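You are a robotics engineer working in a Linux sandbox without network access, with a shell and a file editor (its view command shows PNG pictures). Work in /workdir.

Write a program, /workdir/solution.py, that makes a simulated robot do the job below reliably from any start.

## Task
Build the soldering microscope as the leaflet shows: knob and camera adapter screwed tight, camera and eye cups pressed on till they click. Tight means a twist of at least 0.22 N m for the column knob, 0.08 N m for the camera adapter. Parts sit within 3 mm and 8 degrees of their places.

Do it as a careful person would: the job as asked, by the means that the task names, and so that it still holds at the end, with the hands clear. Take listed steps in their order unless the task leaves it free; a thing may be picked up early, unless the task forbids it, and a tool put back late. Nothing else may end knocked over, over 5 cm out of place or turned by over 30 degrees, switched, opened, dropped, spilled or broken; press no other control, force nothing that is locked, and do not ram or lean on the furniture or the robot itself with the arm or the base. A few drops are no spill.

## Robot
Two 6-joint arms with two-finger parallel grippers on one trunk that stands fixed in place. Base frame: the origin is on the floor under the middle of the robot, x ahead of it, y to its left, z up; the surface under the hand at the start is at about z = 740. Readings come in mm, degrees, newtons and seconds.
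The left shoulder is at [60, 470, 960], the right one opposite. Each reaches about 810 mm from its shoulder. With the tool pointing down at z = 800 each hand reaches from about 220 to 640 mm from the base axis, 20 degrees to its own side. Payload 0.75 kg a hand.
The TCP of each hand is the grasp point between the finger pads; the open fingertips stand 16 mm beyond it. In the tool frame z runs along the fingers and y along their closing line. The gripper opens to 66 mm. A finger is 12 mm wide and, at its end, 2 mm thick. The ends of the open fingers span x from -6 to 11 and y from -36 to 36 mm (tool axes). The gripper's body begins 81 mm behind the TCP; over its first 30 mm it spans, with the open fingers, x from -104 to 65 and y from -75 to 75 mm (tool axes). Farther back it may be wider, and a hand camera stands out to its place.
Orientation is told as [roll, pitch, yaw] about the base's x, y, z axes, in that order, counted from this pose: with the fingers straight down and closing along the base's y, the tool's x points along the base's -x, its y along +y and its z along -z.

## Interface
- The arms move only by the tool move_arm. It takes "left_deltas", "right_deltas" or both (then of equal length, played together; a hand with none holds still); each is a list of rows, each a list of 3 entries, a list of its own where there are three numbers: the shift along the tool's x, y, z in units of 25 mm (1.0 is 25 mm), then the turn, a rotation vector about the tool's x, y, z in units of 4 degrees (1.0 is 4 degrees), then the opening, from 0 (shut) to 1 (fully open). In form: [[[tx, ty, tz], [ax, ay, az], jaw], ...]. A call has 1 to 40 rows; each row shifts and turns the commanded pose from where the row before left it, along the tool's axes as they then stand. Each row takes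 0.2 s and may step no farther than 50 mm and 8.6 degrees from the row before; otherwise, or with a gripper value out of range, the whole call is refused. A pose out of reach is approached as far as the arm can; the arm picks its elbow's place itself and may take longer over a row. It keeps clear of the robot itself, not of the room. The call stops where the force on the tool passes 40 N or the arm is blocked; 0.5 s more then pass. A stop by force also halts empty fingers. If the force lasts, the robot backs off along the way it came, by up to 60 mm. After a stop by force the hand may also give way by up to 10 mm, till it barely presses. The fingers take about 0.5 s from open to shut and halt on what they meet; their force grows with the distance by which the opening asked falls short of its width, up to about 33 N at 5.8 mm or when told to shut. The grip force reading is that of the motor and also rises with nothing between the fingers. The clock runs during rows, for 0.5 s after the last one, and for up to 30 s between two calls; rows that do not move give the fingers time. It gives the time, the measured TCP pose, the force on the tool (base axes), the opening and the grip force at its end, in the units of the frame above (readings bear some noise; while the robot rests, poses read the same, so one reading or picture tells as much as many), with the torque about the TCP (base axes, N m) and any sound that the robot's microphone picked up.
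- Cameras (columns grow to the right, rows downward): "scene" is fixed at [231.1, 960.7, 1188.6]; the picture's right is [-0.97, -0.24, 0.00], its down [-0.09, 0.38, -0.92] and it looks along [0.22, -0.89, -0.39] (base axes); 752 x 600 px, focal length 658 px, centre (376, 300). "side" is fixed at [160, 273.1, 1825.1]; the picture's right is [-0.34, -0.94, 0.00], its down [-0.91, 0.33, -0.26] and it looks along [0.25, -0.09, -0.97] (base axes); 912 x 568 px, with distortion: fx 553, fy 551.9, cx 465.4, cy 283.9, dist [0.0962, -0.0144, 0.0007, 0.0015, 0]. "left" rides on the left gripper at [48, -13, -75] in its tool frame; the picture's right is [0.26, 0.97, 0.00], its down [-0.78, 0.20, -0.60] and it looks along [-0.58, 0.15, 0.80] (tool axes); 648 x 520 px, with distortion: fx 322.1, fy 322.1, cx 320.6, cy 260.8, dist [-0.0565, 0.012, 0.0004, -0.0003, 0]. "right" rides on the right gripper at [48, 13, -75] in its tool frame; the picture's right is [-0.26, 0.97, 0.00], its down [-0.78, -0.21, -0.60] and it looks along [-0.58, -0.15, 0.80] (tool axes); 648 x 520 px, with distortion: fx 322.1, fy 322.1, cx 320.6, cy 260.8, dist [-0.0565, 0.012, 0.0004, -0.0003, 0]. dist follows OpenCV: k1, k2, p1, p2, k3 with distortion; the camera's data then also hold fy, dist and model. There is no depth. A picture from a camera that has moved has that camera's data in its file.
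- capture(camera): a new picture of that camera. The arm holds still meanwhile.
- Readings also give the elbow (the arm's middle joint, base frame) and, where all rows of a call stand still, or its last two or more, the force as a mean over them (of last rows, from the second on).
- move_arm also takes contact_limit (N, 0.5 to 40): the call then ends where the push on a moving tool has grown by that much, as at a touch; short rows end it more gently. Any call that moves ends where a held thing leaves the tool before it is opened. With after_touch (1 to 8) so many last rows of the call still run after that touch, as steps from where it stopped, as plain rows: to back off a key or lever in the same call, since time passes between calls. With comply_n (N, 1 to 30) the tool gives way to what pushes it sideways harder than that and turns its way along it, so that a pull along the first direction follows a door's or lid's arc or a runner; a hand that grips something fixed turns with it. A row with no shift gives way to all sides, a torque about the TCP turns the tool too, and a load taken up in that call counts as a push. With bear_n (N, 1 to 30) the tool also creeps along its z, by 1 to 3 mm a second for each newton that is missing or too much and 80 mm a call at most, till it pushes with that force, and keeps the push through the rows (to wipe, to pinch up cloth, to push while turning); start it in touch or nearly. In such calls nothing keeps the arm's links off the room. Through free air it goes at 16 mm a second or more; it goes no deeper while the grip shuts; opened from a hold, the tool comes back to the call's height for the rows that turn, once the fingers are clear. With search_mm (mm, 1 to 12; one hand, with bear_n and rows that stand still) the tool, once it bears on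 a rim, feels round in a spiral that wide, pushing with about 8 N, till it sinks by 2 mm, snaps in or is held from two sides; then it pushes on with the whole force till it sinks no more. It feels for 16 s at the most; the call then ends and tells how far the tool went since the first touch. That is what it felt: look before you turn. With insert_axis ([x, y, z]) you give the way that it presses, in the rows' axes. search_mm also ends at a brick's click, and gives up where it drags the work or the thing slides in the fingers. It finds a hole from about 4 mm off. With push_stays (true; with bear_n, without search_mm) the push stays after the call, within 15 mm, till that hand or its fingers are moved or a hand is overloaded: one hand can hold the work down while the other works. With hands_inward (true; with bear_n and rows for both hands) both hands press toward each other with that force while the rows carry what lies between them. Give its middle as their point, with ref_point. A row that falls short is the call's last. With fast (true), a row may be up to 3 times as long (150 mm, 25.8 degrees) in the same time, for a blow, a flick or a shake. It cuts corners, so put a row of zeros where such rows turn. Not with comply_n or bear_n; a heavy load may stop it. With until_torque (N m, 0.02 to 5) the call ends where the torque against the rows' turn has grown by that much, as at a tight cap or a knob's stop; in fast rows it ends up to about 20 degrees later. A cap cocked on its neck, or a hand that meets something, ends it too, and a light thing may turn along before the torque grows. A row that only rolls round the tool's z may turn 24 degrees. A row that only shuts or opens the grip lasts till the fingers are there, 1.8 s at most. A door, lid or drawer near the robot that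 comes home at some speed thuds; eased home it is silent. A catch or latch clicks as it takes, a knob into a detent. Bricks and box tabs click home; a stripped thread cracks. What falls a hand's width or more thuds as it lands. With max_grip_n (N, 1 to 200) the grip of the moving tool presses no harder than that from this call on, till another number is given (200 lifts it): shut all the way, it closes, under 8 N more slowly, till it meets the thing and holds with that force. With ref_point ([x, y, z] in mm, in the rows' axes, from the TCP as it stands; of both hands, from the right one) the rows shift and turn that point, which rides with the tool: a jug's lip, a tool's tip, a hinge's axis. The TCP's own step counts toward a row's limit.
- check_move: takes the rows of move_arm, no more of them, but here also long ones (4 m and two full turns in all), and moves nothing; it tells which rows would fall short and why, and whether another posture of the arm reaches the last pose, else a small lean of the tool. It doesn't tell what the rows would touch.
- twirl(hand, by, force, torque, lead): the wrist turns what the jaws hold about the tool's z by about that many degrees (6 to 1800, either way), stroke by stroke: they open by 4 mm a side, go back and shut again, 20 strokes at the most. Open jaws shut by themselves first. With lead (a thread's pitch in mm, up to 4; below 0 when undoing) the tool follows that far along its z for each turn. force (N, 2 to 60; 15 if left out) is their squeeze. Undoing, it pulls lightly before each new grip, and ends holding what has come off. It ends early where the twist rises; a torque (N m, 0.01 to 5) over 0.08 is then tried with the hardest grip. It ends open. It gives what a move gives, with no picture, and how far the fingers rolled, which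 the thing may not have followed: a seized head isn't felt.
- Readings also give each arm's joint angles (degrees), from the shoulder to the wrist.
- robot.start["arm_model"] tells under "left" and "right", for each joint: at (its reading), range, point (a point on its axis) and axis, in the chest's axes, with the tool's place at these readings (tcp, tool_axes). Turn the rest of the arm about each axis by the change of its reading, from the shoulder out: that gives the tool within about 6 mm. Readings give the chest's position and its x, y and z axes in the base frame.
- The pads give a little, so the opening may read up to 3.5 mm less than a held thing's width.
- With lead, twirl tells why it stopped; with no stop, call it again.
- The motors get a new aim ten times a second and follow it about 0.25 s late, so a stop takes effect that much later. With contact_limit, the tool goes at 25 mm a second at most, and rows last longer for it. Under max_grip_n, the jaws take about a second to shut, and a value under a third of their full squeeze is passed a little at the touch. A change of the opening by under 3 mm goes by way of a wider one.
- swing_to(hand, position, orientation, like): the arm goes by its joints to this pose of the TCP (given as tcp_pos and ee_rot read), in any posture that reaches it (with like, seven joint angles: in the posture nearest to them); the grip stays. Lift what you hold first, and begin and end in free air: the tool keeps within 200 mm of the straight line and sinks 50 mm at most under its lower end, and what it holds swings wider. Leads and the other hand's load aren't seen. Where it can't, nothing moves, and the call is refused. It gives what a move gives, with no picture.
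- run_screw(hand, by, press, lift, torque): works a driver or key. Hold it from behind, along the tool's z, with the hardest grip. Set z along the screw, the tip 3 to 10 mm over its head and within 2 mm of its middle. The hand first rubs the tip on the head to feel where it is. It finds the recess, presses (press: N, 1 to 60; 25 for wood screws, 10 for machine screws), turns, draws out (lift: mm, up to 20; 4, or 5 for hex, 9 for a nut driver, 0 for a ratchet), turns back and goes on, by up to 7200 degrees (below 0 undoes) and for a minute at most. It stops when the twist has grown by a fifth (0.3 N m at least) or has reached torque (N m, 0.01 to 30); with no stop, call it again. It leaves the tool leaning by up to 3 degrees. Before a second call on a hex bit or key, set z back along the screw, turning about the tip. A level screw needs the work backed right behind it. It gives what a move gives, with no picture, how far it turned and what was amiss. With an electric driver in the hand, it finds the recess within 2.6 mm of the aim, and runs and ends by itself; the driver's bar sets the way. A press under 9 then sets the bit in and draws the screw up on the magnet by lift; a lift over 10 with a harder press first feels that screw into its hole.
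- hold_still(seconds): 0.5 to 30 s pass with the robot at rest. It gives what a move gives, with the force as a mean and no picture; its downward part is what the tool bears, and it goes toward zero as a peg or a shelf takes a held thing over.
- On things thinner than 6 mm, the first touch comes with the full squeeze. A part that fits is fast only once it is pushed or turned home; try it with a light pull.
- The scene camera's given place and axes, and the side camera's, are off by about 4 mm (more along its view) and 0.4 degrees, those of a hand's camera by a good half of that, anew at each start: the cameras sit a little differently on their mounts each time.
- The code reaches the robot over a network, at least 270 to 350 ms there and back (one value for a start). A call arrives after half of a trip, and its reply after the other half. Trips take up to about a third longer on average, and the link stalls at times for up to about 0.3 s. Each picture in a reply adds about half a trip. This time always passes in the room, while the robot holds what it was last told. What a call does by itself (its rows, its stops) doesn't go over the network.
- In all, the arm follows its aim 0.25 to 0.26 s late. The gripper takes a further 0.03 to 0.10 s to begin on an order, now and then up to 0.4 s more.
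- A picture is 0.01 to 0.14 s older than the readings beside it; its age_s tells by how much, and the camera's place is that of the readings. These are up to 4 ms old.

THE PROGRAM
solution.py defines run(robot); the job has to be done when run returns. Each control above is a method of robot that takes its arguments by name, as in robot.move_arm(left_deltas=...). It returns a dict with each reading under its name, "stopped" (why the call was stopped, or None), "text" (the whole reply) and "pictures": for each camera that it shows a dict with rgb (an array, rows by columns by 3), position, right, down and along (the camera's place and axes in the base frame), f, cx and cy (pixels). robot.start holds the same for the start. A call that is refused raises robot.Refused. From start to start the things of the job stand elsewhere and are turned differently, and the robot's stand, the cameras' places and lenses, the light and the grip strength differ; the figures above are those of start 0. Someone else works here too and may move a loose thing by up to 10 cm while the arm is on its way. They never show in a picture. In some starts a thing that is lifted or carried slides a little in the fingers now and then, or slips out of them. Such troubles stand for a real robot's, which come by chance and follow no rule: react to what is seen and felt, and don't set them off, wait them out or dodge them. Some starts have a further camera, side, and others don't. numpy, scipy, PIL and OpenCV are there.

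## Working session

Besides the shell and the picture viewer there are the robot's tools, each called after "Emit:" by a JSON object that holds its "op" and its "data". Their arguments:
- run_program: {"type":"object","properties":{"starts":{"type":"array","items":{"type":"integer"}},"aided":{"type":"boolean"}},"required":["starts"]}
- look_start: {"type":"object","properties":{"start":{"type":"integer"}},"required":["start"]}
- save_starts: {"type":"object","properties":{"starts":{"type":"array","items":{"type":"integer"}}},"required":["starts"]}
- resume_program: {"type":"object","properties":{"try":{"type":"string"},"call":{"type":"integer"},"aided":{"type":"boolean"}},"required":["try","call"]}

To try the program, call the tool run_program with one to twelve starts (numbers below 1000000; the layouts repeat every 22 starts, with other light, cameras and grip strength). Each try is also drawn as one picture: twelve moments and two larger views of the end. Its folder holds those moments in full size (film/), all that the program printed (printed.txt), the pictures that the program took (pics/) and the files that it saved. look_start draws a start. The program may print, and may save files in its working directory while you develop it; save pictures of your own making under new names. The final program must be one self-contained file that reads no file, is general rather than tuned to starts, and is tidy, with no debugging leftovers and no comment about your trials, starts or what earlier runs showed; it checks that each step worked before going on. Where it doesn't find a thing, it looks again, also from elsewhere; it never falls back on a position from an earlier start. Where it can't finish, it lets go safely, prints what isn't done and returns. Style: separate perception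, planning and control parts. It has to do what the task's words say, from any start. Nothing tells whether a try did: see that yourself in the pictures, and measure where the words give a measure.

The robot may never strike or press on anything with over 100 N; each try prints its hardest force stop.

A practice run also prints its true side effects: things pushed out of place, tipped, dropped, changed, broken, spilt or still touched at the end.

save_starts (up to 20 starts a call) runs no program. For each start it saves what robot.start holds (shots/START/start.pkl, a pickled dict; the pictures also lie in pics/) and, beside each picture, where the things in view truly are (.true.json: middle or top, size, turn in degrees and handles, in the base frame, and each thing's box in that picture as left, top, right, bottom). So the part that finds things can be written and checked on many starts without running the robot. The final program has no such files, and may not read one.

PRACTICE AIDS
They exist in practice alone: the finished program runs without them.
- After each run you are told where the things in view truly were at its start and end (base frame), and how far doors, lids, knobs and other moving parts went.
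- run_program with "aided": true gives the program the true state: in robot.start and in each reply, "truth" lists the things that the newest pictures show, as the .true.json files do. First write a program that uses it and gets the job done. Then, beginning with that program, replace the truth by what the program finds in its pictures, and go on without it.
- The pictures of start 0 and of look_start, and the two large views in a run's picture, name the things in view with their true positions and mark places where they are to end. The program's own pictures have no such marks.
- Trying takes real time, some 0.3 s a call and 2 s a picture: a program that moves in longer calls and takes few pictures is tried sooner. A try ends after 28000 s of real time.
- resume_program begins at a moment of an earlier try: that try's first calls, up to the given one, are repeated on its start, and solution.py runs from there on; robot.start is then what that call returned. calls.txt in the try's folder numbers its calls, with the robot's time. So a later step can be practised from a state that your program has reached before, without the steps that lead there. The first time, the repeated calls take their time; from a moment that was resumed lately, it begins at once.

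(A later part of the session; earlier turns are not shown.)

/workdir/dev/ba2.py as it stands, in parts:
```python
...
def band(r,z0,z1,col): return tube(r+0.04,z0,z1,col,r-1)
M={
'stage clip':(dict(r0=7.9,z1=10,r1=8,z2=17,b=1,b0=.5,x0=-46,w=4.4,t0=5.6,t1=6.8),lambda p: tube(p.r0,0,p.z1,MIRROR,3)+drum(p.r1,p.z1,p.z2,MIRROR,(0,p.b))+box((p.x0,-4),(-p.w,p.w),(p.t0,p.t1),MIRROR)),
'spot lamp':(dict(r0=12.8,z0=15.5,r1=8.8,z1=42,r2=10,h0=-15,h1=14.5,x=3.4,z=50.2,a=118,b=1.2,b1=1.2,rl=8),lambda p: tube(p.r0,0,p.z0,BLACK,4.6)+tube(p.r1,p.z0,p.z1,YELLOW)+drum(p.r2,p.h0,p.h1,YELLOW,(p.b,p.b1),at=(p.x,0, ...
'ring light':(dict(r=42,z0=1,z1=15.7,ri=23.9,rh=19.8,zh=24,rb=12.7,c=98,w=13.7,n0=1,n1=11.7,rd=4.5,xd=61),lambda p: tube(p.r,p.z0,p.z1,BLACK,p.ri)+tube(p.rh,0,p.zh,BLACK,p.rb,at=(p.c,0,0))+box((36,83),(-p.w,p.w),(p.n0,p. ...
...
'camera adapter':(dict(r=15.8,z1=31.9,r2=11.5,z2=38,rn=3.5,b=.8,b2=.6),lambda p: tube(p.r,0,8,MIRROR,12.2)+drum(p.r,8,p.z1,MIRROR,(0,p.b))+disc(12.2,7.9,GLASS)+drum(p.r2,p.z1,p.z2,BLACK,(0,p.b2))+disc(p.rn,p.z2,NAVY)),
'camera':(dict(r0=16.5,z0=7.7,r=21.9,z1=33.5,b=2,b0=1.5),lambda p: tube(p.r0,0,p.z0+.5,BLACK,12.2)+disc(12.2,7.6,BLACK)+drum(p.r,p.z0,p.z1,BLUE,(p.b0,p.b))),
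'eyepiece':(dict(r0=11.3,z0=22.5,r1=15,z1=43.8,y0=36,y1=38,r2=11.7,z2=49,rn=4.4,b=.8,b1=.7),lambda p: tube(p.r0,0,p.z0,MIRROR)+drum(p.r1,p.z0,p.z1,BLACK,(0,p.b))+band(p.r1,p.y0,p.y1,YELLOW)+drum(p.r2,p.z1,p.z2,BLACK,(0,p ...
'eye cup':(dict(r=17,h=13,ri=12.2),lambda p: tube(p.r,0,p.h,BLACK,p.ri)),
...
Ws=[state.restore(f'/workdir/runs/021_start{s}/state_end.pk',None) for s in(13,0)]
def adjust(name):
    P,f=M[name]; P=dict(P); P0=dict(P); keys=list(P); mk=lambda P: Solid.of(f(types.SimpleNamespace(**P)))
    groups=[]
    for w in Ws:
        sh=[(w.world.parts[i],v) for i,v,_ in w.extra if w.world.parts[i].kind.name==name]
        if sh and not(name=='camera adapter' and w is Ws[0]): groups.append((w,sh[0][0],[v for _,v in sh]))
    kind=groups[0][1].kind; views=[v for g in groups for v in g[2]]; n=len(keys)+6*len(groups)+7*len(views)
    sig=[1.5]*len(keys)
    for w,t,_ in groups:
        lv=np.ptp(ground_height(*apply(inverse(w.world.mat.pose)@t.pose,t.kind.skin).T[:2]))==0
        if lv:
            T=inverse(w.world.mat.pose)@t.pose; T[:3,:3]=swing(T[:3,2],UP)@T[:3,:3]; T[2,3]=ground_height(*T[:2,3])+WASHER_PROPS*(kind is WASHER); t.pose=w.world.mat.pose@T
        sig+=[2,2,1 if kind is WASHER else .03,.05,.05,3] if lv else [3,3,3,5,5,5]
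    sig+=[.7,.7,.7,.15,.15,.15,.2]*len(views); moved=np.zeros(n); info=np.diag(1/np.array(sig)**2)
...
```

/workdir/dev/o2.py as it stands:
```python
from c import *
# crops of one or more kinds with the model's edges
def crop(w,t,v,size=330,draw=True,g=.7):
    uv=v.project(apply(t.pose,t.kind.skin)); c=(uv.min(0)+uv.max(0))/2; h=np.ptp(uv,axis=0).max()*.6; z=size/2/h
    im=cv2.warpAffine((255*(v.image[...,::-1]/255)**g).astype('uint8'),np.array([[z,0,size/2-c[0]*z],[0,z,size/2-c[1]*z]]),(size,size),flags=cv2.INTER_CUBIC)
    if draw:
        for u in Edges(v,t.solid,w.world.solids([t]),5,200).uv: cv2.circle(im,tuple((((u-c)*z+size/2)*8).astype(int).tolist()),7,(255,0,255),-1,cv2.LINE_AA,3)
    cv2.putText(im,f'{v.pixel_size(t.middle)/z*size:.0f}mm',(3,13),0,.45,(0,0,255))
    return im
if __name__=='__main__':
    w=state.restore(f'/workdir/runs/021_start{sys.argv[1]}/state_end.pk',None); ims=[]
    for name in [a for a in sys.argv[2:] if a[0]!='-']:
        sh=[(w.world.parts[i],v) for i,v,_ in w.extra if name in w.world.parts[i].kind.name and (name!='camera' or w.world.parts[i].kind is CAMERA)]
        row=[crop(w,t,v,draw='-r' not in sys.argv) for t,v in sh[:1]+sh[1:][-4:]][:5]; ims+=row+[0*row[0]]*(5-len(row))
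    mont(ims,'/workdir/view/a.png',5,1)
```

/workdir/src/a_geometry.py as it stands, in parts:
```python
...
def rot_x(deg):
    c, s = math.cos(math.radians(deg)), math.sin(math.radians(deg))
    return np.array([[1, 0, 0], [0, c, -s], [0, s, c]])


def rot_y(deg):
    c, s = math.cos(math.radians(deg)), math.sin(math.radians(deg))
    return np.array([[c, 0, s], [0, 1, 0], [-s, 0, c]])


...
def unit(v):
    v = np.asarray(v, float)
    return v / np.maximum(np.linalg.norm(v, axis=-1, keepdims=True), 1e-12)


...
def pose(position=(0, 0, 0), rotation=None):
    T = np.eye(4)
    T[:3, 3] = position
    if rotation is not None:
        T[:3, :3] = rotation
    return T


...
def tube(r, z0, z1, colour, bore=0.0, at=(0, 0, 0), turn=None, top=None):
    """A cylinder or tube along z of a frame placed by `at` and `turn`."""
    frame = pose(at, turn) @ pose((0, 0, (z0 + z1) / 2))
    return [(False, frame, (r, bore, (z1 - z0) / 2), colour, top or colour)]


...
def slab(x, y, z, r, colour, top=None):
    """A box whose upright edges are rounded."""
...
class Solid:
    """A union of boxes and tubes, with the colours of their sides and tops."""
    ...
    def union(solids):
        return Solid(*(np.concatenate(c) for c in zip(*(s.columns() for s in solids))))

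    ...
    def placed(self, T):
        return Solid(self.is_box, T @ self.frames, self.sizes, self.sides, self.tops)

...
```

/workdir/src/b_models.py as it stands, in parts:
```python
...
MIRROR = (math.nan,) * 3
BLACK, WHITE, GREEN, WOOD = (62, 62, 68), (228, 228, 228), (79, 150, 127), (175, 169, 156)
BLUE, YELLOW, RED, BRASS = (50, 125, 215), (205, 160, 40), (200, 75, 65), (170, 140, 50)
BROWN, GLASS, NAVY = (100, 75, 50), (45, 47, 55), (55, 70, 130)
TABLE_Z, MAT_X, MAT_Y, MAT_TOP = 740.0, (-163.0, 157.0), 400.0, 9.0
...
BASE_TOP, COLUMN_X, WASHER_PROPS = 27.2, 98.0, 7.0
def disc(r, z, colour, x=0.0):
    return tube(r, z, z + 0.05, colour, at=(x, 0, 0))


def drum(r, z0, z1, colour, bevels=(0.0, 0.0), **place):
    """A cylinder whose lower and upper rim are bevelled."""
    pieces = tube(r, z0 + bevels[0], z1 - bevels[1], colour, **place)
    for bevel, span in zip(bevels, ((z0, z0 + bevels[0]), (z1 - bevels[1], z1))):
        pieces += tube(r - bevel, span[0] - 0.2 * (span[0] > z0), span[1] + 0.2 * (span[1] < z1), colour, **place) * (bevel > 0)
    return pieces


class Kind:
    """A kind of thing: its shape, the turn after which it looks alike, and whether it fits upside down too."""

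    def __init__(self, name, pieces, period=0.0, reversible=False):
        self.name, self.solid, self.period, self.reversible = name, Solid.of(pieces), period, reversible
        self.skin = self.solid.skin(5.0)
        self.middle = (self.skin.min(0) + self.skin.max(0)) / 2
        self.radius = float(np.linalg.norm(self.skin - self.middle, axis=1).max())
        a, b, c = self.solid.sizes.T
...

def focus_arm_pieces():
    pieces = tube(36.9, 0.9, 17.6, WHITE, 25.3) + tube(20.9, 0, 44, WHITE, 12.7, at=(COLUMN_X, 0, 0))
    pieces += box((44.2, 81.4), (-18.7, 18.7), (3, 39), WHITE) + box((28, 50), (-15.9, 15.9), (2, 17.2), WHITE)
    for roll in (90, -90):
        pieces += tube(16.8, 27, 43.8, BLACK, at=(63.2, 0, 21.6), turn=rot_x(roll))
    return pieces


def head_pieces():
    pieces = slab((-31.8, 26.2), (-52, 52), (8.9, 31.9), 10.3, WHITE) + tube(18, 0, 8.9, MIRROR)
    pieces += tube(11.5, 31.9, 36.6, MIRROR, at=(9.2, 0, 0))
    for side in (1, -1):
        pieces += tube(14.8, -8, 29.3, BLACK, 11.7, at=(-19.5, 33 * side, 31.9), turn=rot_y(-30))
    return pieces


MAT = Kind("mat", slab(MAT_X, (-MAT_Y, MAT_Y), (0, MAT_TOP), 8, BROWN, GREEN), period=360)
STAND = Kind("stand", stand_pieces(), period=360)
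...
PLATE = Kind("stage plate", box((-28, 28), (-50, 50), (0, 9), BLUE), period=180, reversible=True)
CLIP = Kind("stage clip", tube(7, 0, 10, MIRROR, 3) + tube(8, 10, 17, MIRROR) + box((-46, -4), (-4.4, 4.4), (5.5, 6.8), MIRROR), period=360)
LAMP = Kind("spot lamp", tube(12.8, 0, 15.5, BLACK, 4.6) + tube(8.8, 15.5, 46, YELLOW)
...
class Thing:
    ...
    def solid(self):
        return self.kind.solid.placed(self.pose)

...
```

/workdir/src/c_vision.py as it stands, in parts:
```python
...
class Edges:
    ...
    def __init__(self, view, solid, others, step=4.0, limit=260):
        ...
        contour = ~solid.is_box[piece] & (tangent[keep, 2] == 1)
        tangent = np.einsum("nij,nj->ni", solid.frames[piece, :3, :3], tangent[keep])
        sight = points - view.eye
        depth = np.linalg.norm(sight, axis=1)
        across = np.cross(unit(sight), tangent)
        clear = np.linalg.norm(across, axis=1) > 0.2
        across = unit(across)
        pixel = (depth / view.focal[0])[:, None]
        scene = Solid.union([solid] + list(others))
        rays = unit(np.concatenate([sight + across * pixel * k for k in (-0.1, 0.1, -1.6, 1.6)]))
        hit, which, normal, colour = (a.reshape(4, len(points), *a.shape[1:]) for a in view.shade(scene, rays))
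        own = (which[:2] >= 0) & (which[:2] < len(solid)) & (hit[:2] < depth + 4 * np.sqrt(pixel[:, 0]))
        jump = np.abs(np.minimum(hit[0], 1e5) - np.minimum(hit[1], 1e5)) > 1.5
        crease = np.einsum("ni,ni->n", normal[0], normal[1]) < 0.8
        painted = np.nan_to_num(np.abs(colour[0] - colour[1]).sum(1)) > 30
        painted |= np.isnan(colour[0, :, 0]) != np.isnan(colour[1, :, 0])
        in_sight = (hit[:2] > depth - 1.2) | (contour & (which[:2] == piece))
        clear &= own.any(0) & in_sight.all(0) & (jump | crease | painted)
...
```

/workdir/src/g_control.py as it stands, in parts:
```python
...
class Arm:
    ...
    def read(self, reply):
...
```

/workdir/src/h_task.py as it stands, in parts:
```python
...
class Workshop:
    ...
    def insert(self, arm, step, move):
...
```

View /workdir/view/a.png

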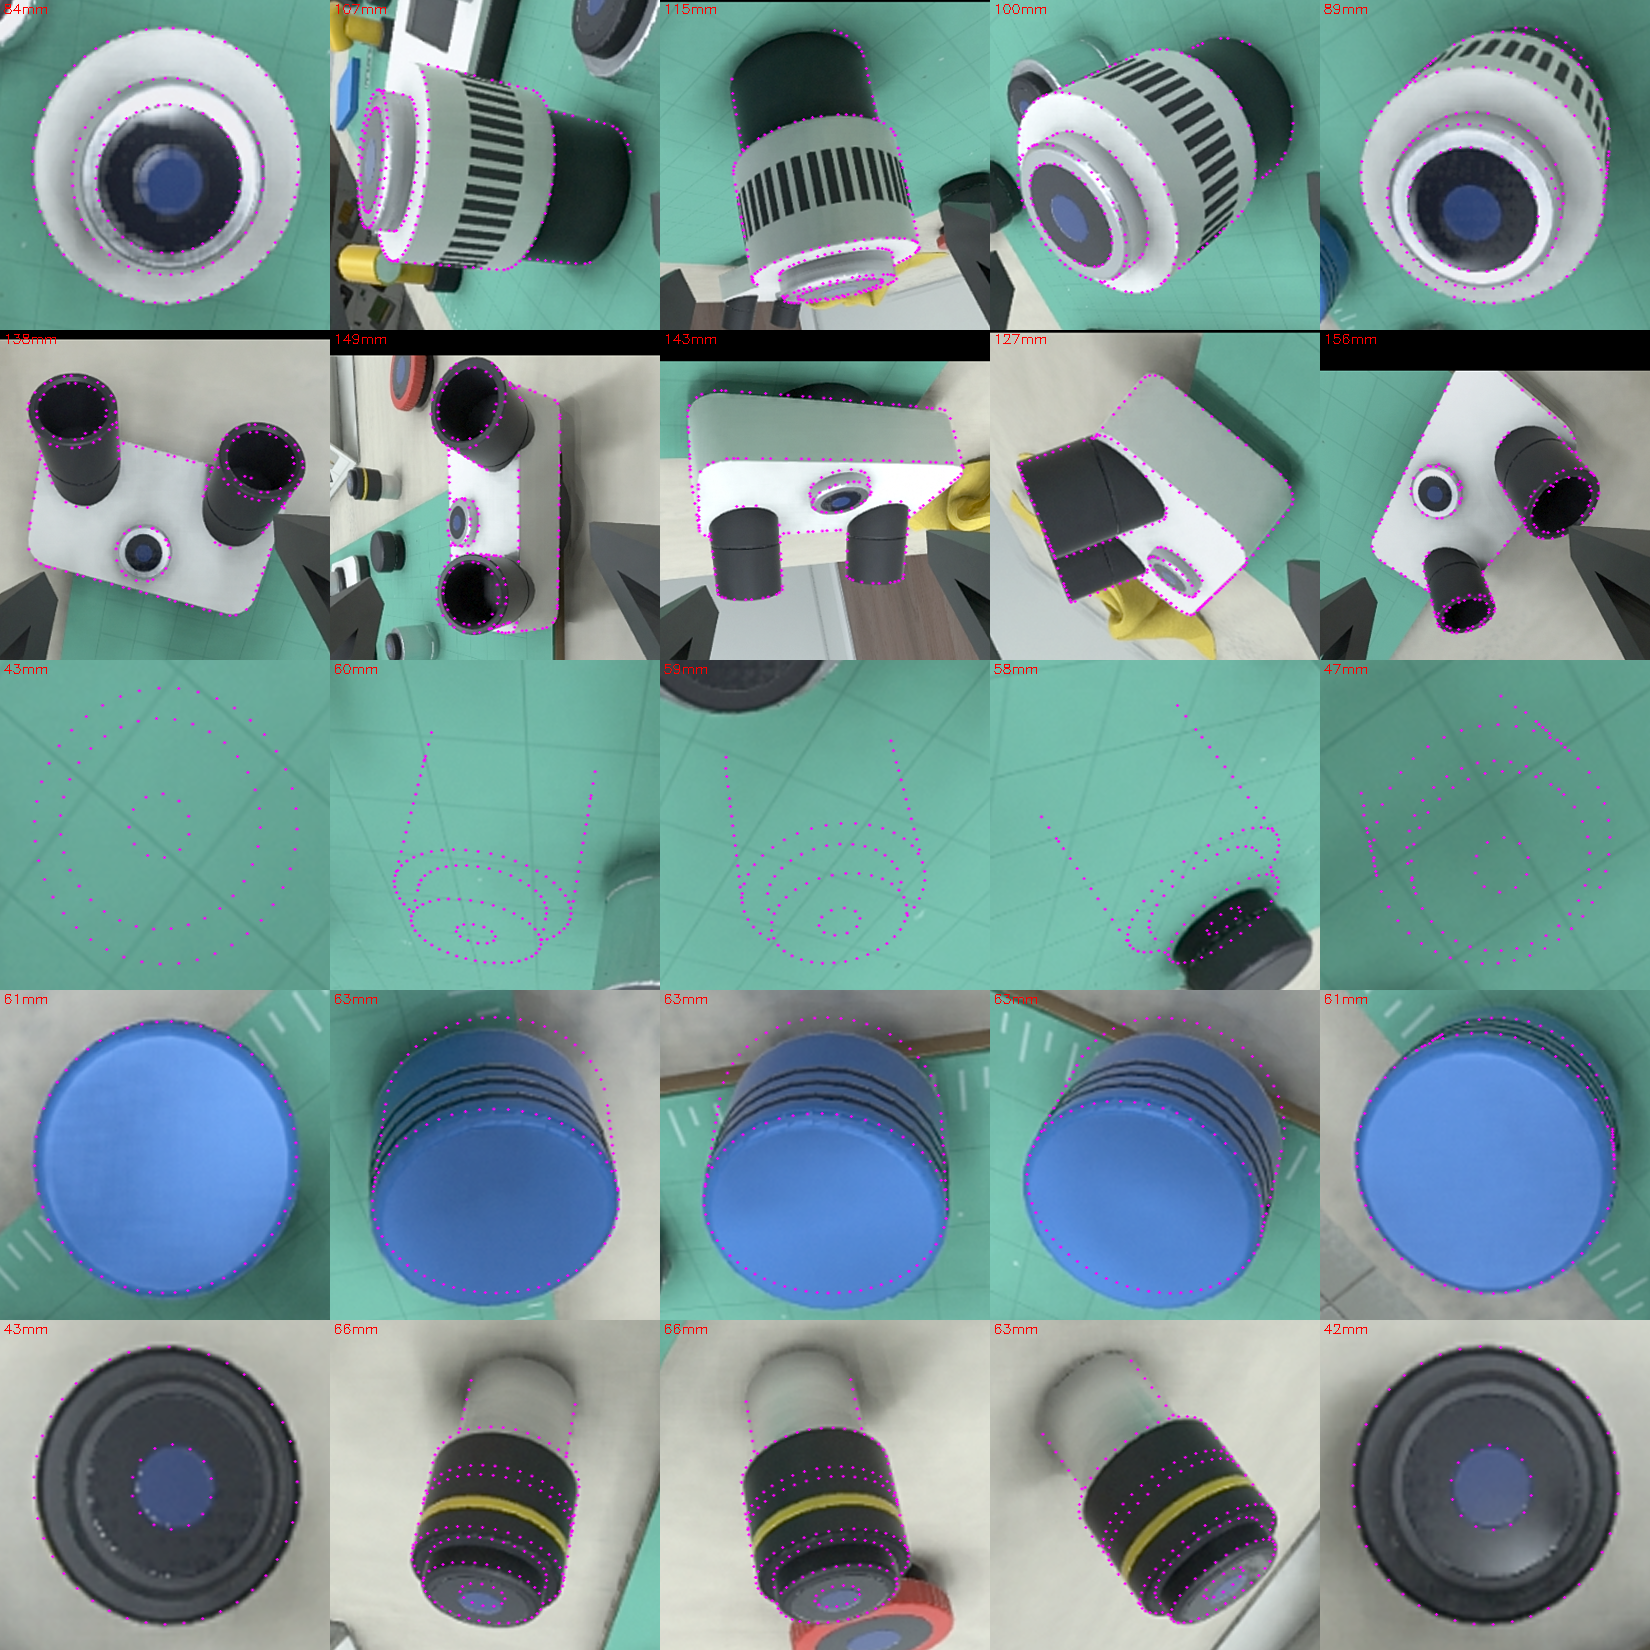

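```bash
cd /workdir; cat > dev/ed.py <<'E'
def sub(f,a,b,n=1):
    f='/workdir/'+f; s=open(f).read(); assert a in s,(f,a); open(f,'w').write(s.replace(a,b,n))
def cut(f,a,b,new=''):
    f='/workdir/'+f; s=open(f).read(); i=s.index(a); j=s.index(b,i+1) if b else len(s); open(f,'w').write(s[:i]+new+s[j:]); return s[i:j]
E
python3 - <<'E'
import sys; sys.path.insert(0,'dev')
from ed import *
cut('src/b_models.py','def drum','class Kind:','''def drum(r, z0, z1, colour, bevels, **place):
    """A cylinder whose lower and upper rim are bevelled."""
    pieces = tube(r, z0 + bevels[0], z1 - bevels[1], colour, **place)
    for bevel, span in zip(bevels, ((z0, z0 + bevels[0] + 1), (z1 - bevels[1] - 1, z1))):
        pieces += tube(r - bevel, *span, colour, **place) if bevel else []
    return pieces


''')
sub('src/c_vision.py','''        scene = Solid.union([solid] + list(others))
''','''        behind = pose(0.8 * unit(solid.frames[:, :3, 3].mean(0) - view.eye))
        scene = Solid.union([solid, Solid.union(others).placed(behind)])
''')
E
rm view/a.png; time python3 dev/ba2.py "stage clip" "spot lamp" "column knob" "camera adapter" camera eyepiece
```

```text
stage clip r0=7.90 z1=8.72 r1=7.08 z2=16.10 b=0.10 b0=0.50? x0=-46.18 w=4.41 t0=6.41 t1=6.34 | support  0.69 0.86 0.78 0.83 0.82 0.77 0.71 0.54 0.62 0.38 0.60 0.47
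spot lamp r0=12.81 z0=15.61 r1=8.88 z1=43.56 r2=9.89 h0=-15.59? h1=14.81? x=3.18? z=50.40? a=118.42 b=1.98 b1=0.97 rl=8.47 | support  0.92 0.82 0.86 0.86 0.87 0.91 0.89 0.84 0.73 0.67 0.77 0.90
column knob r0=17.67 z0=10.10 r1=19.79 z1=23.92 b=1.92 | support  1.00 0.89 0.88 0.92 0.93 0.76 1.00 0.91 0.81 0.89 0.95 0.74
camera adapter r=15.46 z1=32.18 r2=11.56 z2=37.86 rn=3.58 b=0.56 b2=0.20 | support  0.90 0.72 0.65 0.71 0.70 0.93
camera r0=16.88 z0=6.86? r=22.00 z1=32.85 b=1.16 b0=1.32? | support  0.99 0.86 0.82 0.79 0.85 0.74 0.88 0.67 0.82 0.90 0.65 0.73
eyepiece r0=11.46 z0=22.02 r1=14.83 z1=43.93 y0=35.80 y1=38.22 r2=11.72 z2=49.17 rn=4.19 b=0.34 b1=1.04 | support  1.00 0.84 0.84 0.86 0.89 1.00 0.85 0.87 0.79 0.84 0.86 0.76
real	1m12.922s
user	1m5.903s
sys	0m6.695s
```

View /workdir/view/a.png

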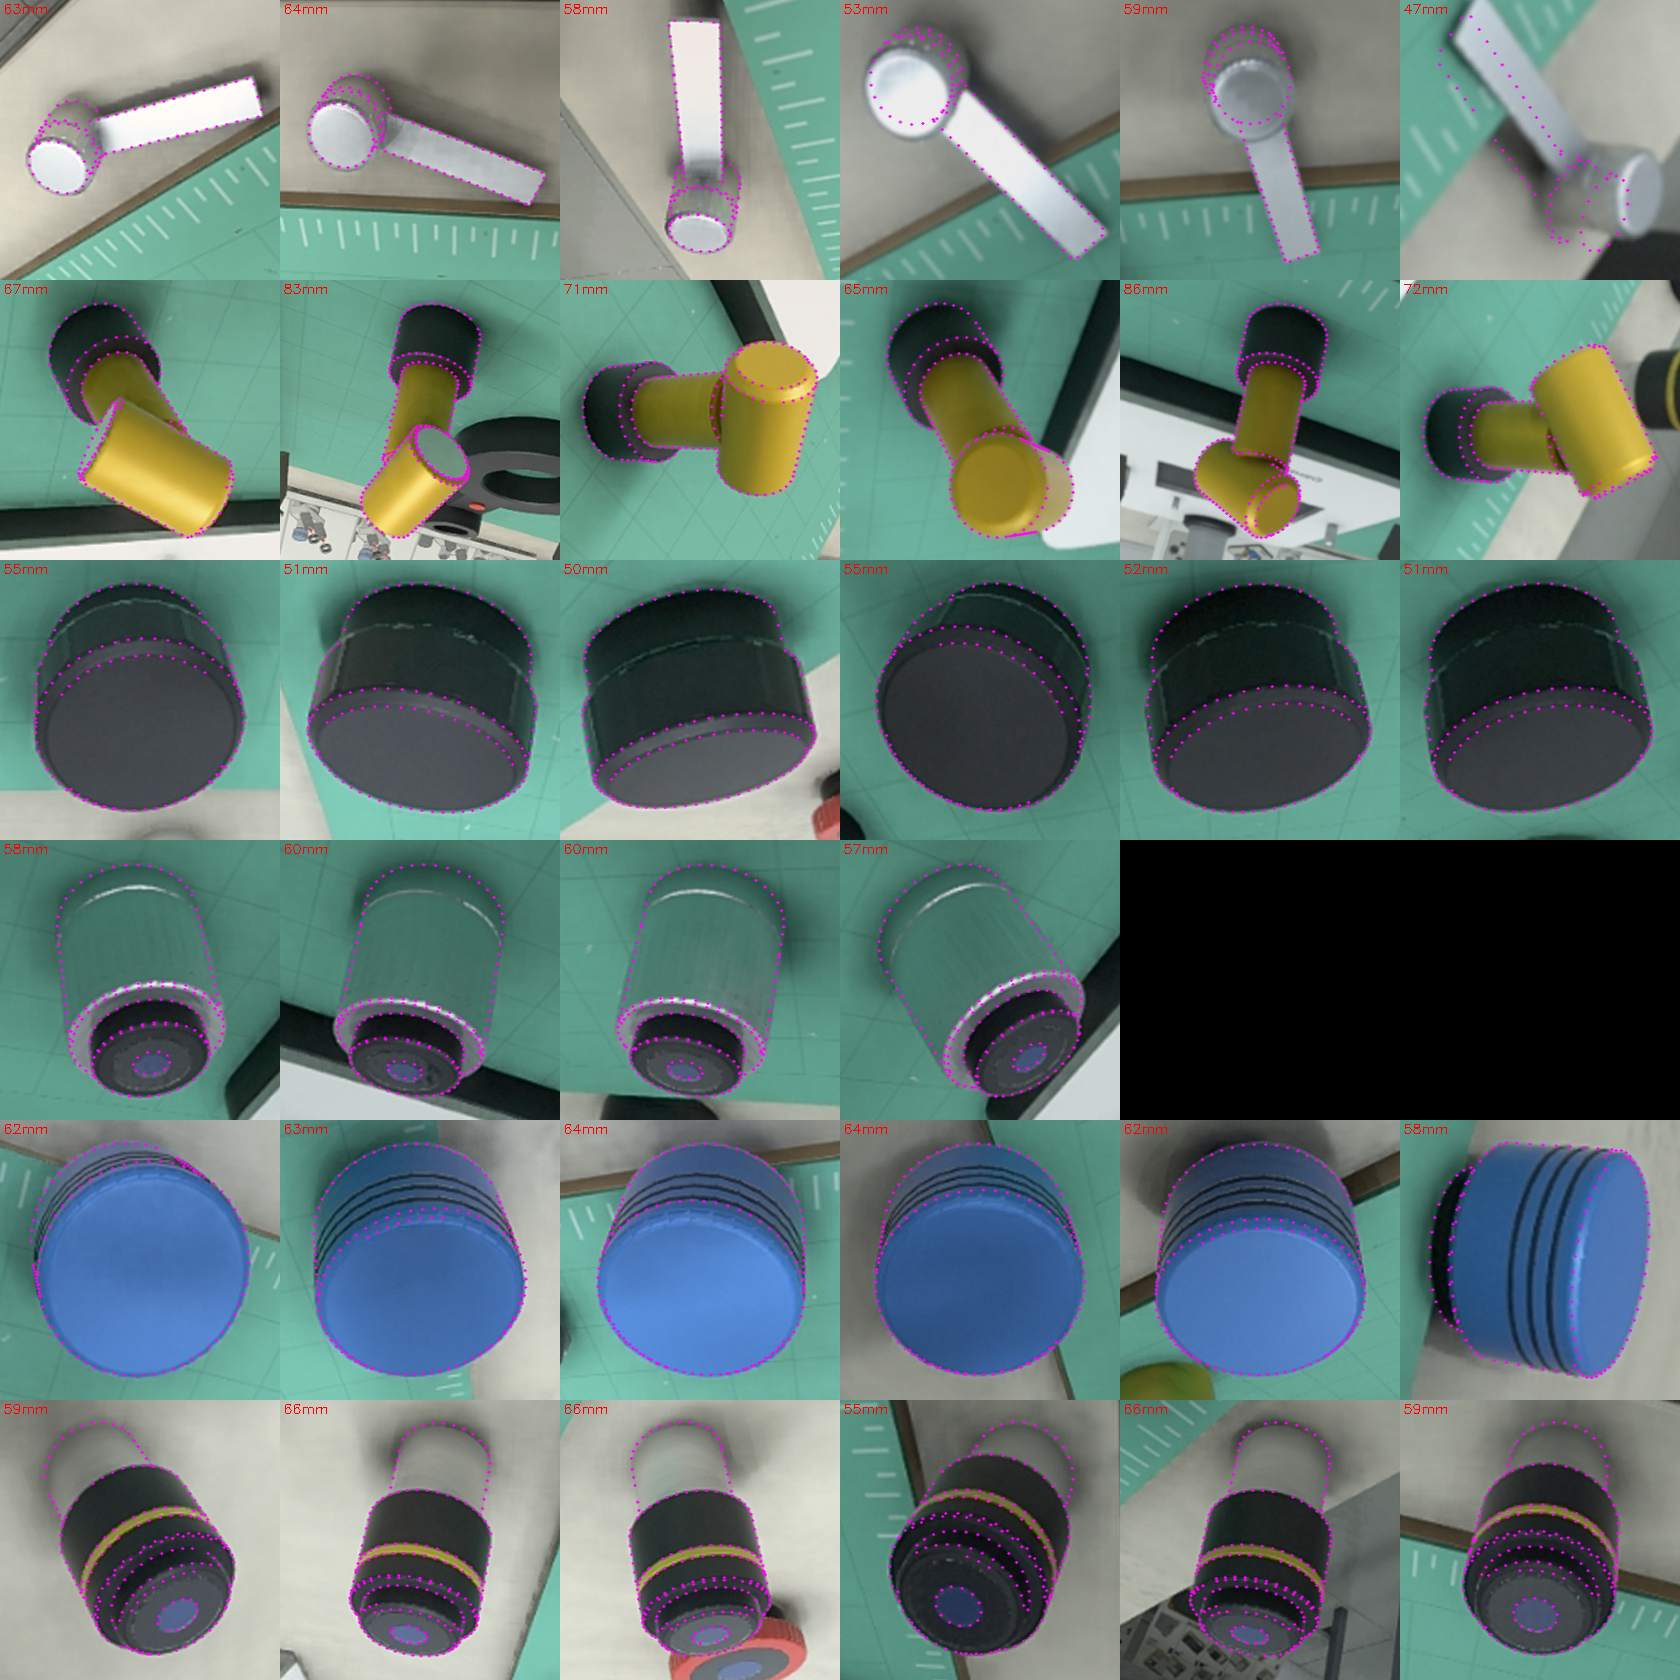

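```bash
cd /workdir; python3 - <<'E'
import sys; sys.path.insert(0,'dev')
from ed import *
cut('dev/ba2.py',"'stage clip':","'spot lamp'","""'stage clip':(dict(r0=7.9,r1=7.05,z2=16.6,x0=-46.2,w=4.4,t1=6.5),lambda p: tube(p.r0,0,p.z2-1,MIRROR,3,top=(95,95,95))+tube(p.r1,9,p.z2,MIRROR)+box((p.x0,-4),(-p.w,p.w),(p.t1-.8,p.t1),MIRROR)),
""")
sub('dev/ba2.py',"if sh and not(name=='camera adapter' and w is Ws[0])","if sh and not(name=='camera adapter' and w is Ws[0]) and not(name=='stage clip' and w is Ws[1])")
E
rm view/a.png; time python3 dev/ba2.py "stage clip" "ring light" "guard lens" "spacer sleeve" "focus arm" "column washer" "zoom body" "prism head" "eye cup"; python3 -c "
import cv2; im=cv2.imread('/workdir/view/a.png'); cv2.imwrite('/workdir/view/a.png',cv2.vconcat([im[:280],im[280*4:280*5],im[280*6:]]))"
```

```text
stage clip r0=7.05 r1=6.87 z2=16.11 x0=-46.07 w=4.36 t1=6.37 | support  0.86 0.87 0.92 0.83 0.79 0.87
ring light r=42.00 z0=0.53 z1=15.33 ri=23.90? rh=19.88 zh=23.40 rb=12.70? c=98.05 w=13.65 n0=0.49 n1=11.41 rd=5.10 xd=60.60 | support  0.86 0.86 0.87 0.86 0.76 0.83 0.76 0.77 0.72 0.82 0.72 0.69
guard lens r0=22.72 z0=10.13 r1=27.88 z1=18.61 rg=20.88 rn=9.30 e=0.24 | support  1.00 0.92 0.94 0.96 0.96 0.98 0.99 0.96 0.97 0.97 0.87 0.83
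spacer sleeve r=17.94 h=21.33 ri=13.00? | support  0.65 0.59 0.68 0.72 0.70 0.81 0.74 0.79 0.94 0.97 0.93 0.71
focus arm r=36.92 z0=0.34 z1=16.93 ri=25.30? rh=20.94 zh=43.02 rb=12.70? c=98.18 b0=44.77 b1=80.71 w=18.63 bz0=1.31 bz1=38.10 nw=15.87 n0=1.28 n1=16.49 rk=17.83 k0=27.36 k1=43.88 kx=63.28 kz=20.48 kb=1.20 | support  0.80 0.90 0.86 0.87 0.74 0.87 0.83 0.77 0.81 0.73 0.66 0.82
column washer r=18.79 h=3.17 ri=13.10? | support  0.78 0.77 0.72 0.75 0.70 0.80 0.77 0.69 0.80 0.76 0.76 0.77
zoom body r0=24.39 z0=32.35 r1=28.89 z1=69.81 r2=19.84 z2=77.95 b=1.22 rg=14.81 rn=6.68 | support  0.93 0.88 0.81 0.82 0.91 0.89 0.93 0.86 0.88 0.88 0.80 0.92
prism head x0=-32.66 x1=25.24 w=51.93 z0=8.57? z1=31.45? c=10.24 rf=24.65? rp=10.71 zp=36.67? xp=8.29 b=0.10 rg=7.87 rt=14.90 lt=29.02 ri=11.70? xt=-20.45 yt=32.98 a=-29.86 | support  0.90 0.88 0.86 0.93 0.90 0.92 0.90 0.88 0.85 0.95 0.95 0.85
eye cup r=17.03 h=12.87 ri=12.20? | support  0.91 0.93 0.92 0.95 0.91 0.83 0.96 0.92 0.87 0.98 0.95 0.95
real	1m35.702s
user	1m25.997s
sys	0m7.227s
```

View /workdir/view/a.png

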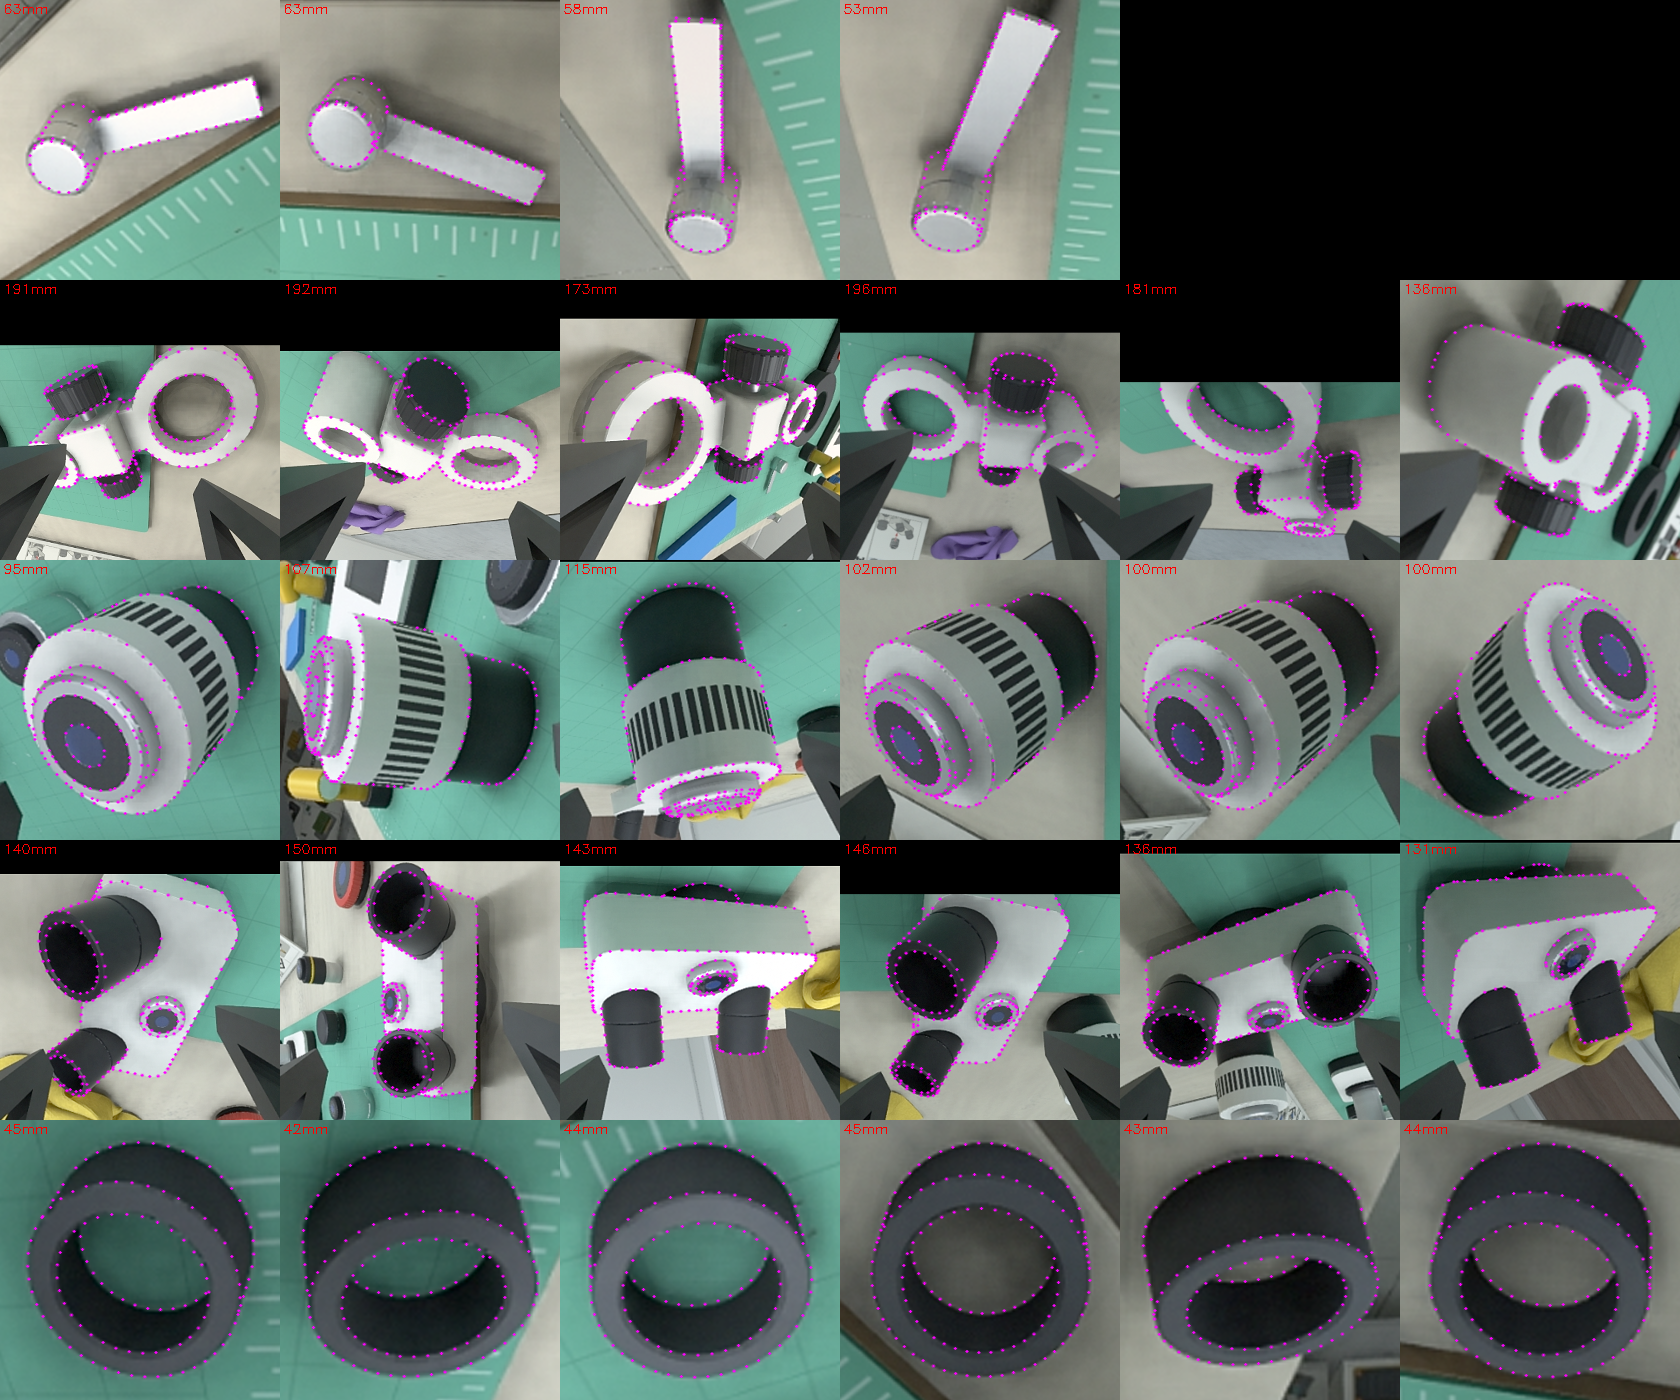

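```bash
cd /workdir; python3 - <<'E'
import sys; sys.path.insert(0,'dev')
from ed import *
cut('dev/ba2.py',"'camera':","'eyepiece'","""'camera':(dict(r0=16.9,z0=7,r=22,z1=32.85,b=1.2,b0=1.3,g0=19,g1=23,g2=27,gw=.45),lambda p: tube(p.r0,0,p.z0+.5,BLACK,12.2)+disc(12.2,6.9,BLACK)+drum(p.r,p.z0,p.z1,BLUE,(p.b0,p.b))+sum((band(p.r,g-p.gw,g+p.gw,BLACK) for g in(p.g0,p.g1,p.g2)),[])),
""")
f='src/b_models.py'
cut(f,'def focus_arm_pieces','MAT = Kind','''def focus_arm_pieces():
    pieces = tube(36.9, 0.3, 17.2, WHITE, 25.3) + tube(20.9, 0, 43.4, WHITE, 12.7, at=(COLUMN_X, 0, 0))
    pieces += box((44.6, 80.7), (-18.6, 18.6), (1.6, 38.4), WHITE) + box((28, 50), (-15.9, 15.9), (1.4, 16.7), WHITE)
    for roll in (90, -90):
        pieces += drum(17.8, 27.3, 43.9, BLACK, (0, 1.2), at=(63.1, 0, 20.7), turn=rot_x(roll))
    return pieces


def head_pieces():
    pieces = slab((-32.7, 25.2), (-51.9, 51.9), (8.7, 31.6), 10.2, WHITE) + tube(24.7, 0, 8.7, BLACK, 20.6)
    pieces += tube(11.2, 31.6, 36.8, MIRROR, at=(8.3, 0, 0)) + disc(7.9, 36.8, GLASS, 8.3)
    for side in (1, -1):
        pieces += tube(14.9, -8, 29.1, BLACK, 11.9, at=(-20.4, 33 * side, 31.6), turn=rot_y(-30))
    return pieces


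''')
cut(f,'CLIP = Kind','KIT = ','''CLIP = Kind("stage clip", tube(7, 0, 10, MIRROR, 3) + tube(7.9, 9.7, 15.3, MIRROR, top=GREY) + tube(6.9, 14, 16.3, MIRROR)
            + box((-46.1, -4), (-4.4, 4.4), (5.6, 6.4), MIRROR), period=360)
LAMP_HEAD = {"at": (3.2, 0, 50.4), "turn": rot_y(118.4)}
LAMP = Kind("spot lamp", tube(12.8, 0, 15.6, BLACK, 4.6) + tube(8.9, 15.6, 43.6, YELLOW)
            + drum(9.9, -15.6, 14.8, YELLOW, (2, 1), **LAMP_HEAD) + tube(8.5, 14.8, 14.85, MIRROR, **LAMP_HEAD), period=360)
RING_LIGHT = Kind("ring light", tube(42, 0.5, 15.4, BLACK, 23.9) + tube(19.9, 0, 23.6, BLACK, 12.7, at=(COLUMN_X, 0, 0))
                  + box((36, 83), (-13.7, 13.7), (0.5, 11.5), BLACK) + disc(5.1, 11.5, RED, 60.6), period=360)
LENS = Kind("guard lens", tube(22.7, 0, 10.1, BLACK) + tube(27.9, 10.1, 18.7, RED) + disc(20.9, 18.8, GLASS)
            + disc(9.3, 18.85, NAVY))
SLEEVE = Kind("spacer sleeve", tube(17.9, 0, 21.5, BRASS, 13), reversible=True)
FOCUS_ARM = Kind("focus arm", focus_arm_pieces(), period=360)
WASHER = Kind("column washer", tube(18.8, 0, 3.5, BLACK, 13.1), reversible=True)
KNOB = Kind("column knob", tube(17.7, 0, 10.1, BLACK) + drum(19.8, 10.1, 23.9, BLACK, (0, 1.9)))
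ZOOM = Kind("zoom body", tube(24.4, 0, 32.3, BLACK) + tube(28.9, 32.3, 69.8, WHITE) + drum(19.8, 69.8, 78, MIRROR, (0, 1.2))
            + disc(14.8, 78, GLASS) + disc(6.7, 78.05, NAVY))
HEAD = Kind("prism head", head_pieces(), period=360)
ADAPTER = Kind("camera adapter", tube(15.5, 0, 6, MIRROR, 12) + drum(15.6, 6, 32.1, MIRROR, (0, 0.7)) + disc(12, 5.9, GLASS)
               + tube(11.5, 32.1, 37.9, BLACK) + disc(3.6, 37.9, NAVY))
CAMERA = Kind("camera", tube(16.9, 0, 7.5, BLACK, 12.2) + disc(12.2, 6.9, BLACK) + drum(22, 7, 32.9, BLUE, (1.3, 1.2)))
EYEPIECE = Kind("eyepiece", tube(11.4, 0, 22, MIRROR) + tube(14.8, 22, 43.8, BLACK) + tube(14.85, 35.8, 38.2, YELLOW, 14)
                + drum(11.7, 43.8, 49.2, BLACK, (0, 1)) + disc(4.2, 49.2, NAVY))
CUP = Kind("eye cup", tube(17, 0, 12.9, BLACK, 12.2), reversible=True)
''')
sub(f,'BROWN, GLASS, NAVY = (100, 75, 50), (45, 47, 55), (55, 70, 130)','BROWN, GLASS, NAVY, GREY = (100, 75, 50), (45, 47, 55), (55, 70, 130), (95, 95, 95)')
E
sed -n 36,66p src/d_detect.py; sed -n '136,236p' src/d_detect.py; python3 dev/ba2.py camera
```

```text
GROUND, DARK, PALE, BLUISH, YELLOWISH, REDDISH, PURPLISH, ODD = PAINTS = range(8)
PAINT_OF = {GREEN: GROUND, WOOD: GROUND, BROWN: GROUND, BLACK: DARK, GLASS: DARK, NAVY: DARK, WHITE: PALE,
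            BLUE: BLUISH, YELLOW: YELLOWISH, BRASS: YELLOWISH, RED: REDDISH}
# Mean and deviation of the logarithms of brightness, of red over green and of red over blue.
SHADES = ((GROUND, (4.76, -0.59, -0.44), (0.24, 0.06, 0.05)), (GROUND, (5.10, 0.03, 0.11), (0.22, 0.03, 0.022)),
          (DARK, (3.98, -0.03, -0.09), (0.25, 0.06, 0.06)), (DARK, (3.40, -0.28, -0.20), (0.40, 0.22, 0.18)),
          (PALE, (5.48, 0.00, 0.00), (0.15, 0.03, 0.025)), (PALE, (4.90, -0.08, -0.04), (0.28, 0.08, 0.06)),
          (BLUISH, (4.40, -0.65, -1.20), (0.45, 0.16, 0.20)), (YELLOWISH, (4.30, 0.00, 0.85), (0.50, 0.25, 0.25)),
          (YELLOWISH, (4.60, 0.27, 1.50), (0.45, 0.14, 0.35)), (REDDISH, (4.40, 0.85, 0.95), (0.40, 0.22, 0.22)),
          (PURPLISH, (4.20, 0.35, -0.40), (0.45, 0.15, 0.15)), (ODD, (4.40, -0.20, -0.10), (1.20, 1.50, 1.50)))


def paint_shares(colours):
    """The probability of each paint (first axis) for each colour."""
    r, g, b = (np.log(channel + 8, dtype=np.float32) for channel in np.moveaxis(colours, -1, 0))
    features, shares = ((r + g + b) / 3, r - g, r - b), np.zeros((len(PAINTS),) + r.shape, np.float32)
    for paint, means, deviations in SHADES:
        distance = sum(((feature - mean) / deviation) ** 2 for feature, mean, deviation in zip(features, means, deviations))
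        shares[paint] += np.exp(-0.5 * np.minimum(distance, 60)) / math.prod(deviations)
    return shares / shares.sum(0)


def paints_hit(solid, piece, normal):
    """The paint that rays met on a solid; that of mirrors is odd."""
    on_top = np.einsum("ni,ni->n", normal, solid.frames[piece, :3, 2]) > 0.9
    tops, sides = (np.array([PAINT_OF.get(tuple(colour), ODD) for colour in colours]) for colours in (solid.tops, solid.sides))
    return np.where(on_top, tops[piece], sides[piece])



    def weight(self, points):
        """How much the view counts at some places: it goes with the pixels that a thing there covers."""
        return np.minimum((self.focal * 2 / np.linalg.norm(points - self.view.eye, axis=-1)) ** 2, 2.0)


class Looks:
    """How a kind at rest looks from above: for each direction, visible points, their paints and the area they fill.

    Mirrors that face the ground look like it, and are left out.
    """

    def __init__(self, kind, rest, count=90):
        self.kind, self.rest = kind, rest
        self.turns_matter = not (kind.is_round and abs(rest[2, 2]) > 0.99)
        self.directions = np.array([rot_z(137.5 * k) @ [math.sqrt(1 - z * z), 0, z] for k, z in enumerate(np.linspace(0.99, 0.2, 40))])
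        centred = pose(-rest @ kind.middle, rest)
        solid, skin = kind.solid.placed(centred), apply(centred, kind.skin)
        cloud, points, paints, areas = np.c_[np.arange(600) / 600, np.arange(600) * 0.618034 % 1], [], [], []
        for direction in self.directions:
            axes, eye = swing(UP, direction)[:, :2], direction * 8 * kind.radius
            low, size = (skin @ axes).min(0), np.ptp(skin @ axes, axis=0)
            rays = unit((low + cloud * size) @ axes.T - eye)
            depth, piece, normal = solid.cast(eye, rays)
            paint, reflected = paints_hit(solid, piece, normal), 2 * (normal @ direction) * normal[:, 2] - direction[2]
            hits = np.nonzero((piece >= 0) & ((paint != ODD) | (reflected > -0.1)))[0]
            chosen = hits[np.linspace(0, len(hits) - 1, count).astype(int)]
            points.append((eye + rays[chosen] * depth[chosen, None]).T)
            paints.append(paint[chosen])
            areas.append(size.prod() * len(hits) / len(cloud))
        self.points, self.paints, self.areas = np.array(points, np.float32), np.array(paints), np.array(areas)
        self.feet = skin[np.argsort(skin[:, 2])[:len(skin) // 2:math.ceil(len(skin) / 500)]]

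    def facing(self, directions):
        return (directions @ self.directions.T).argmax(-1)


@functools.cache
def looks_of(kind):
    return [Looks(kind, rest) for rest in kind.rests]


class Guess:
    """A kind in one of its rests at a place on the bench; a state is x, y, yaw and the tilt off the mat's edge."""

    def __init__(self, looks, state, score=0.0, lift=0.0):
        self.looks, self.kind, self.state, self.score, self.lift = looks, looks.kind, np.array(state, float), score, lift
        self.refined, self.age, self.share = False, -1, 0.0
        self.fitted, self.support = None, 1.0

    @property
    def worth(self):
        return self.score * min(max(self.support - 0.3, 0.0) / 0.6, 1.0)

    def placements(self, states):
        """Middles and axes, in the mat's frame, of the thing set down in some states."""
        x, y = self.state[:2]
        beyond = (MAT_X[0] - x, x - MAT_X[1], -MAT_Y - y, y - MAT_Y)
        edge = ((0, -1, 0), (0, 1, 0), (1, 0, 0), (-1, 0, 0))[int(np.argmax(beyond))]
        upright = turns_about(UP, states[:, 2])
        feet = self.looks.feet @ upright.transpose(0, 2, 1)
        astride = np.ptp(ground_height(feet[..., 0] * 1.1 + states[:, :1], feet[..., 1] * 1.1 + states[:, 1:2]), axis=1) > 0
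        axes = turns_about(edge, np.clip(states[:, 3], 0, 32) * astride * (max(beyond) > -0.4 * self.kind.radius)) @ upright
        feet = self.looks.feet @ axes.transpose(0, 2, 1)
        floor = ground_height(feet[..., 0] * 0.97 + states[:, :1], feet[..., 1] * 0.97 + states[:, 1:2])
        return np.c_[states[:, :2], (floor - feet[..., 2]).max(1) + self.lift], axes

    def pose_in(self, mat):
        middles, axes = self.placements(self.state[None])
        return mat @ pose(middles[0], axes[0] @ self.looks.rest) @ pose(-self.kind.middle)

    def rate(self, states, evidence, mat):
        """The area that the thing explains in each state, summed over the views, and the most that it could."""
        looks, (middles, axes) = self.looks, self.placements(states)
        middles, axes = apply(mat, middles), mat[:3, :3] @ axes
        total, most = np.zeros(len(states)), np.zeros(len(states))
        for sight in evidence:
            T, facing = inverse(sight.view.pose), looks.facing(np.einsum("ni,nij->nj", sight.view.eye - middles, axes))
            points = (T[:3, :3] @ axes).astype(np.float32) @ looks.points[facing] + apply(T, middles)[..., None].astype(np.float32)
            cells = sight.cells(*points.transpose(1, 0, 2))
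            weight = looks.areas[facing] * sight.weight(middles.mean(0))
            total += weight * sight.votes.take(cells + looks.paints[facing] * sight.votes[0].size).sum(1) / cells.shape[1] / 100
            most += weight * (cells >= 0).mean(1)
        return total, most

    def refine(self, evidence, mat, wander, first, rounds=7):
        """Searches round the state, at first among `first` states spread by `wander`."""
        random = np.random.default_rng(1)
        wander = np.array(wander, float) * [1, 1, self.looks.turns_matter, 1]
        states = np.r_[self.state[None], self.state + random.uniform(-1, 1, (first, 4)) * wander]
        states[1::3, 2] += 180 * (wander[2] > 0 and self.kind is not LEAFLET)
        steps = np.minimum(wander * 0.6, [25, 25, 12, 7])
        for round_ in range(rounds):
            scores, most = self.rate(states, evidence, mat)
            order = np.argsort(-scores)
            best = states[order[:max(2, 10 - 2 * round_)]]
            states = np.r_[best, best[np.arange(48) % len(best)] + random.normal(size=(48, 4)) * steps * 0.72 ** round_]
        self.state, self.score, self.share, self.refined = best[0], scores[order[0]], scores[order[0]] / (most[order[0]] + 1), True


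def is_level(thing, mat):
camera r0=16.79 z0=5.19? r=22.00 z1=33.02 b=1.13 b0=3.56? g0=20.23 g1=24.24 g2=28.24 gw=0.69 | support  1.00 0.79 0.81 0.72 0.78 0.67 0.81 0.70 0.75 0.86 0.80 0.69
```

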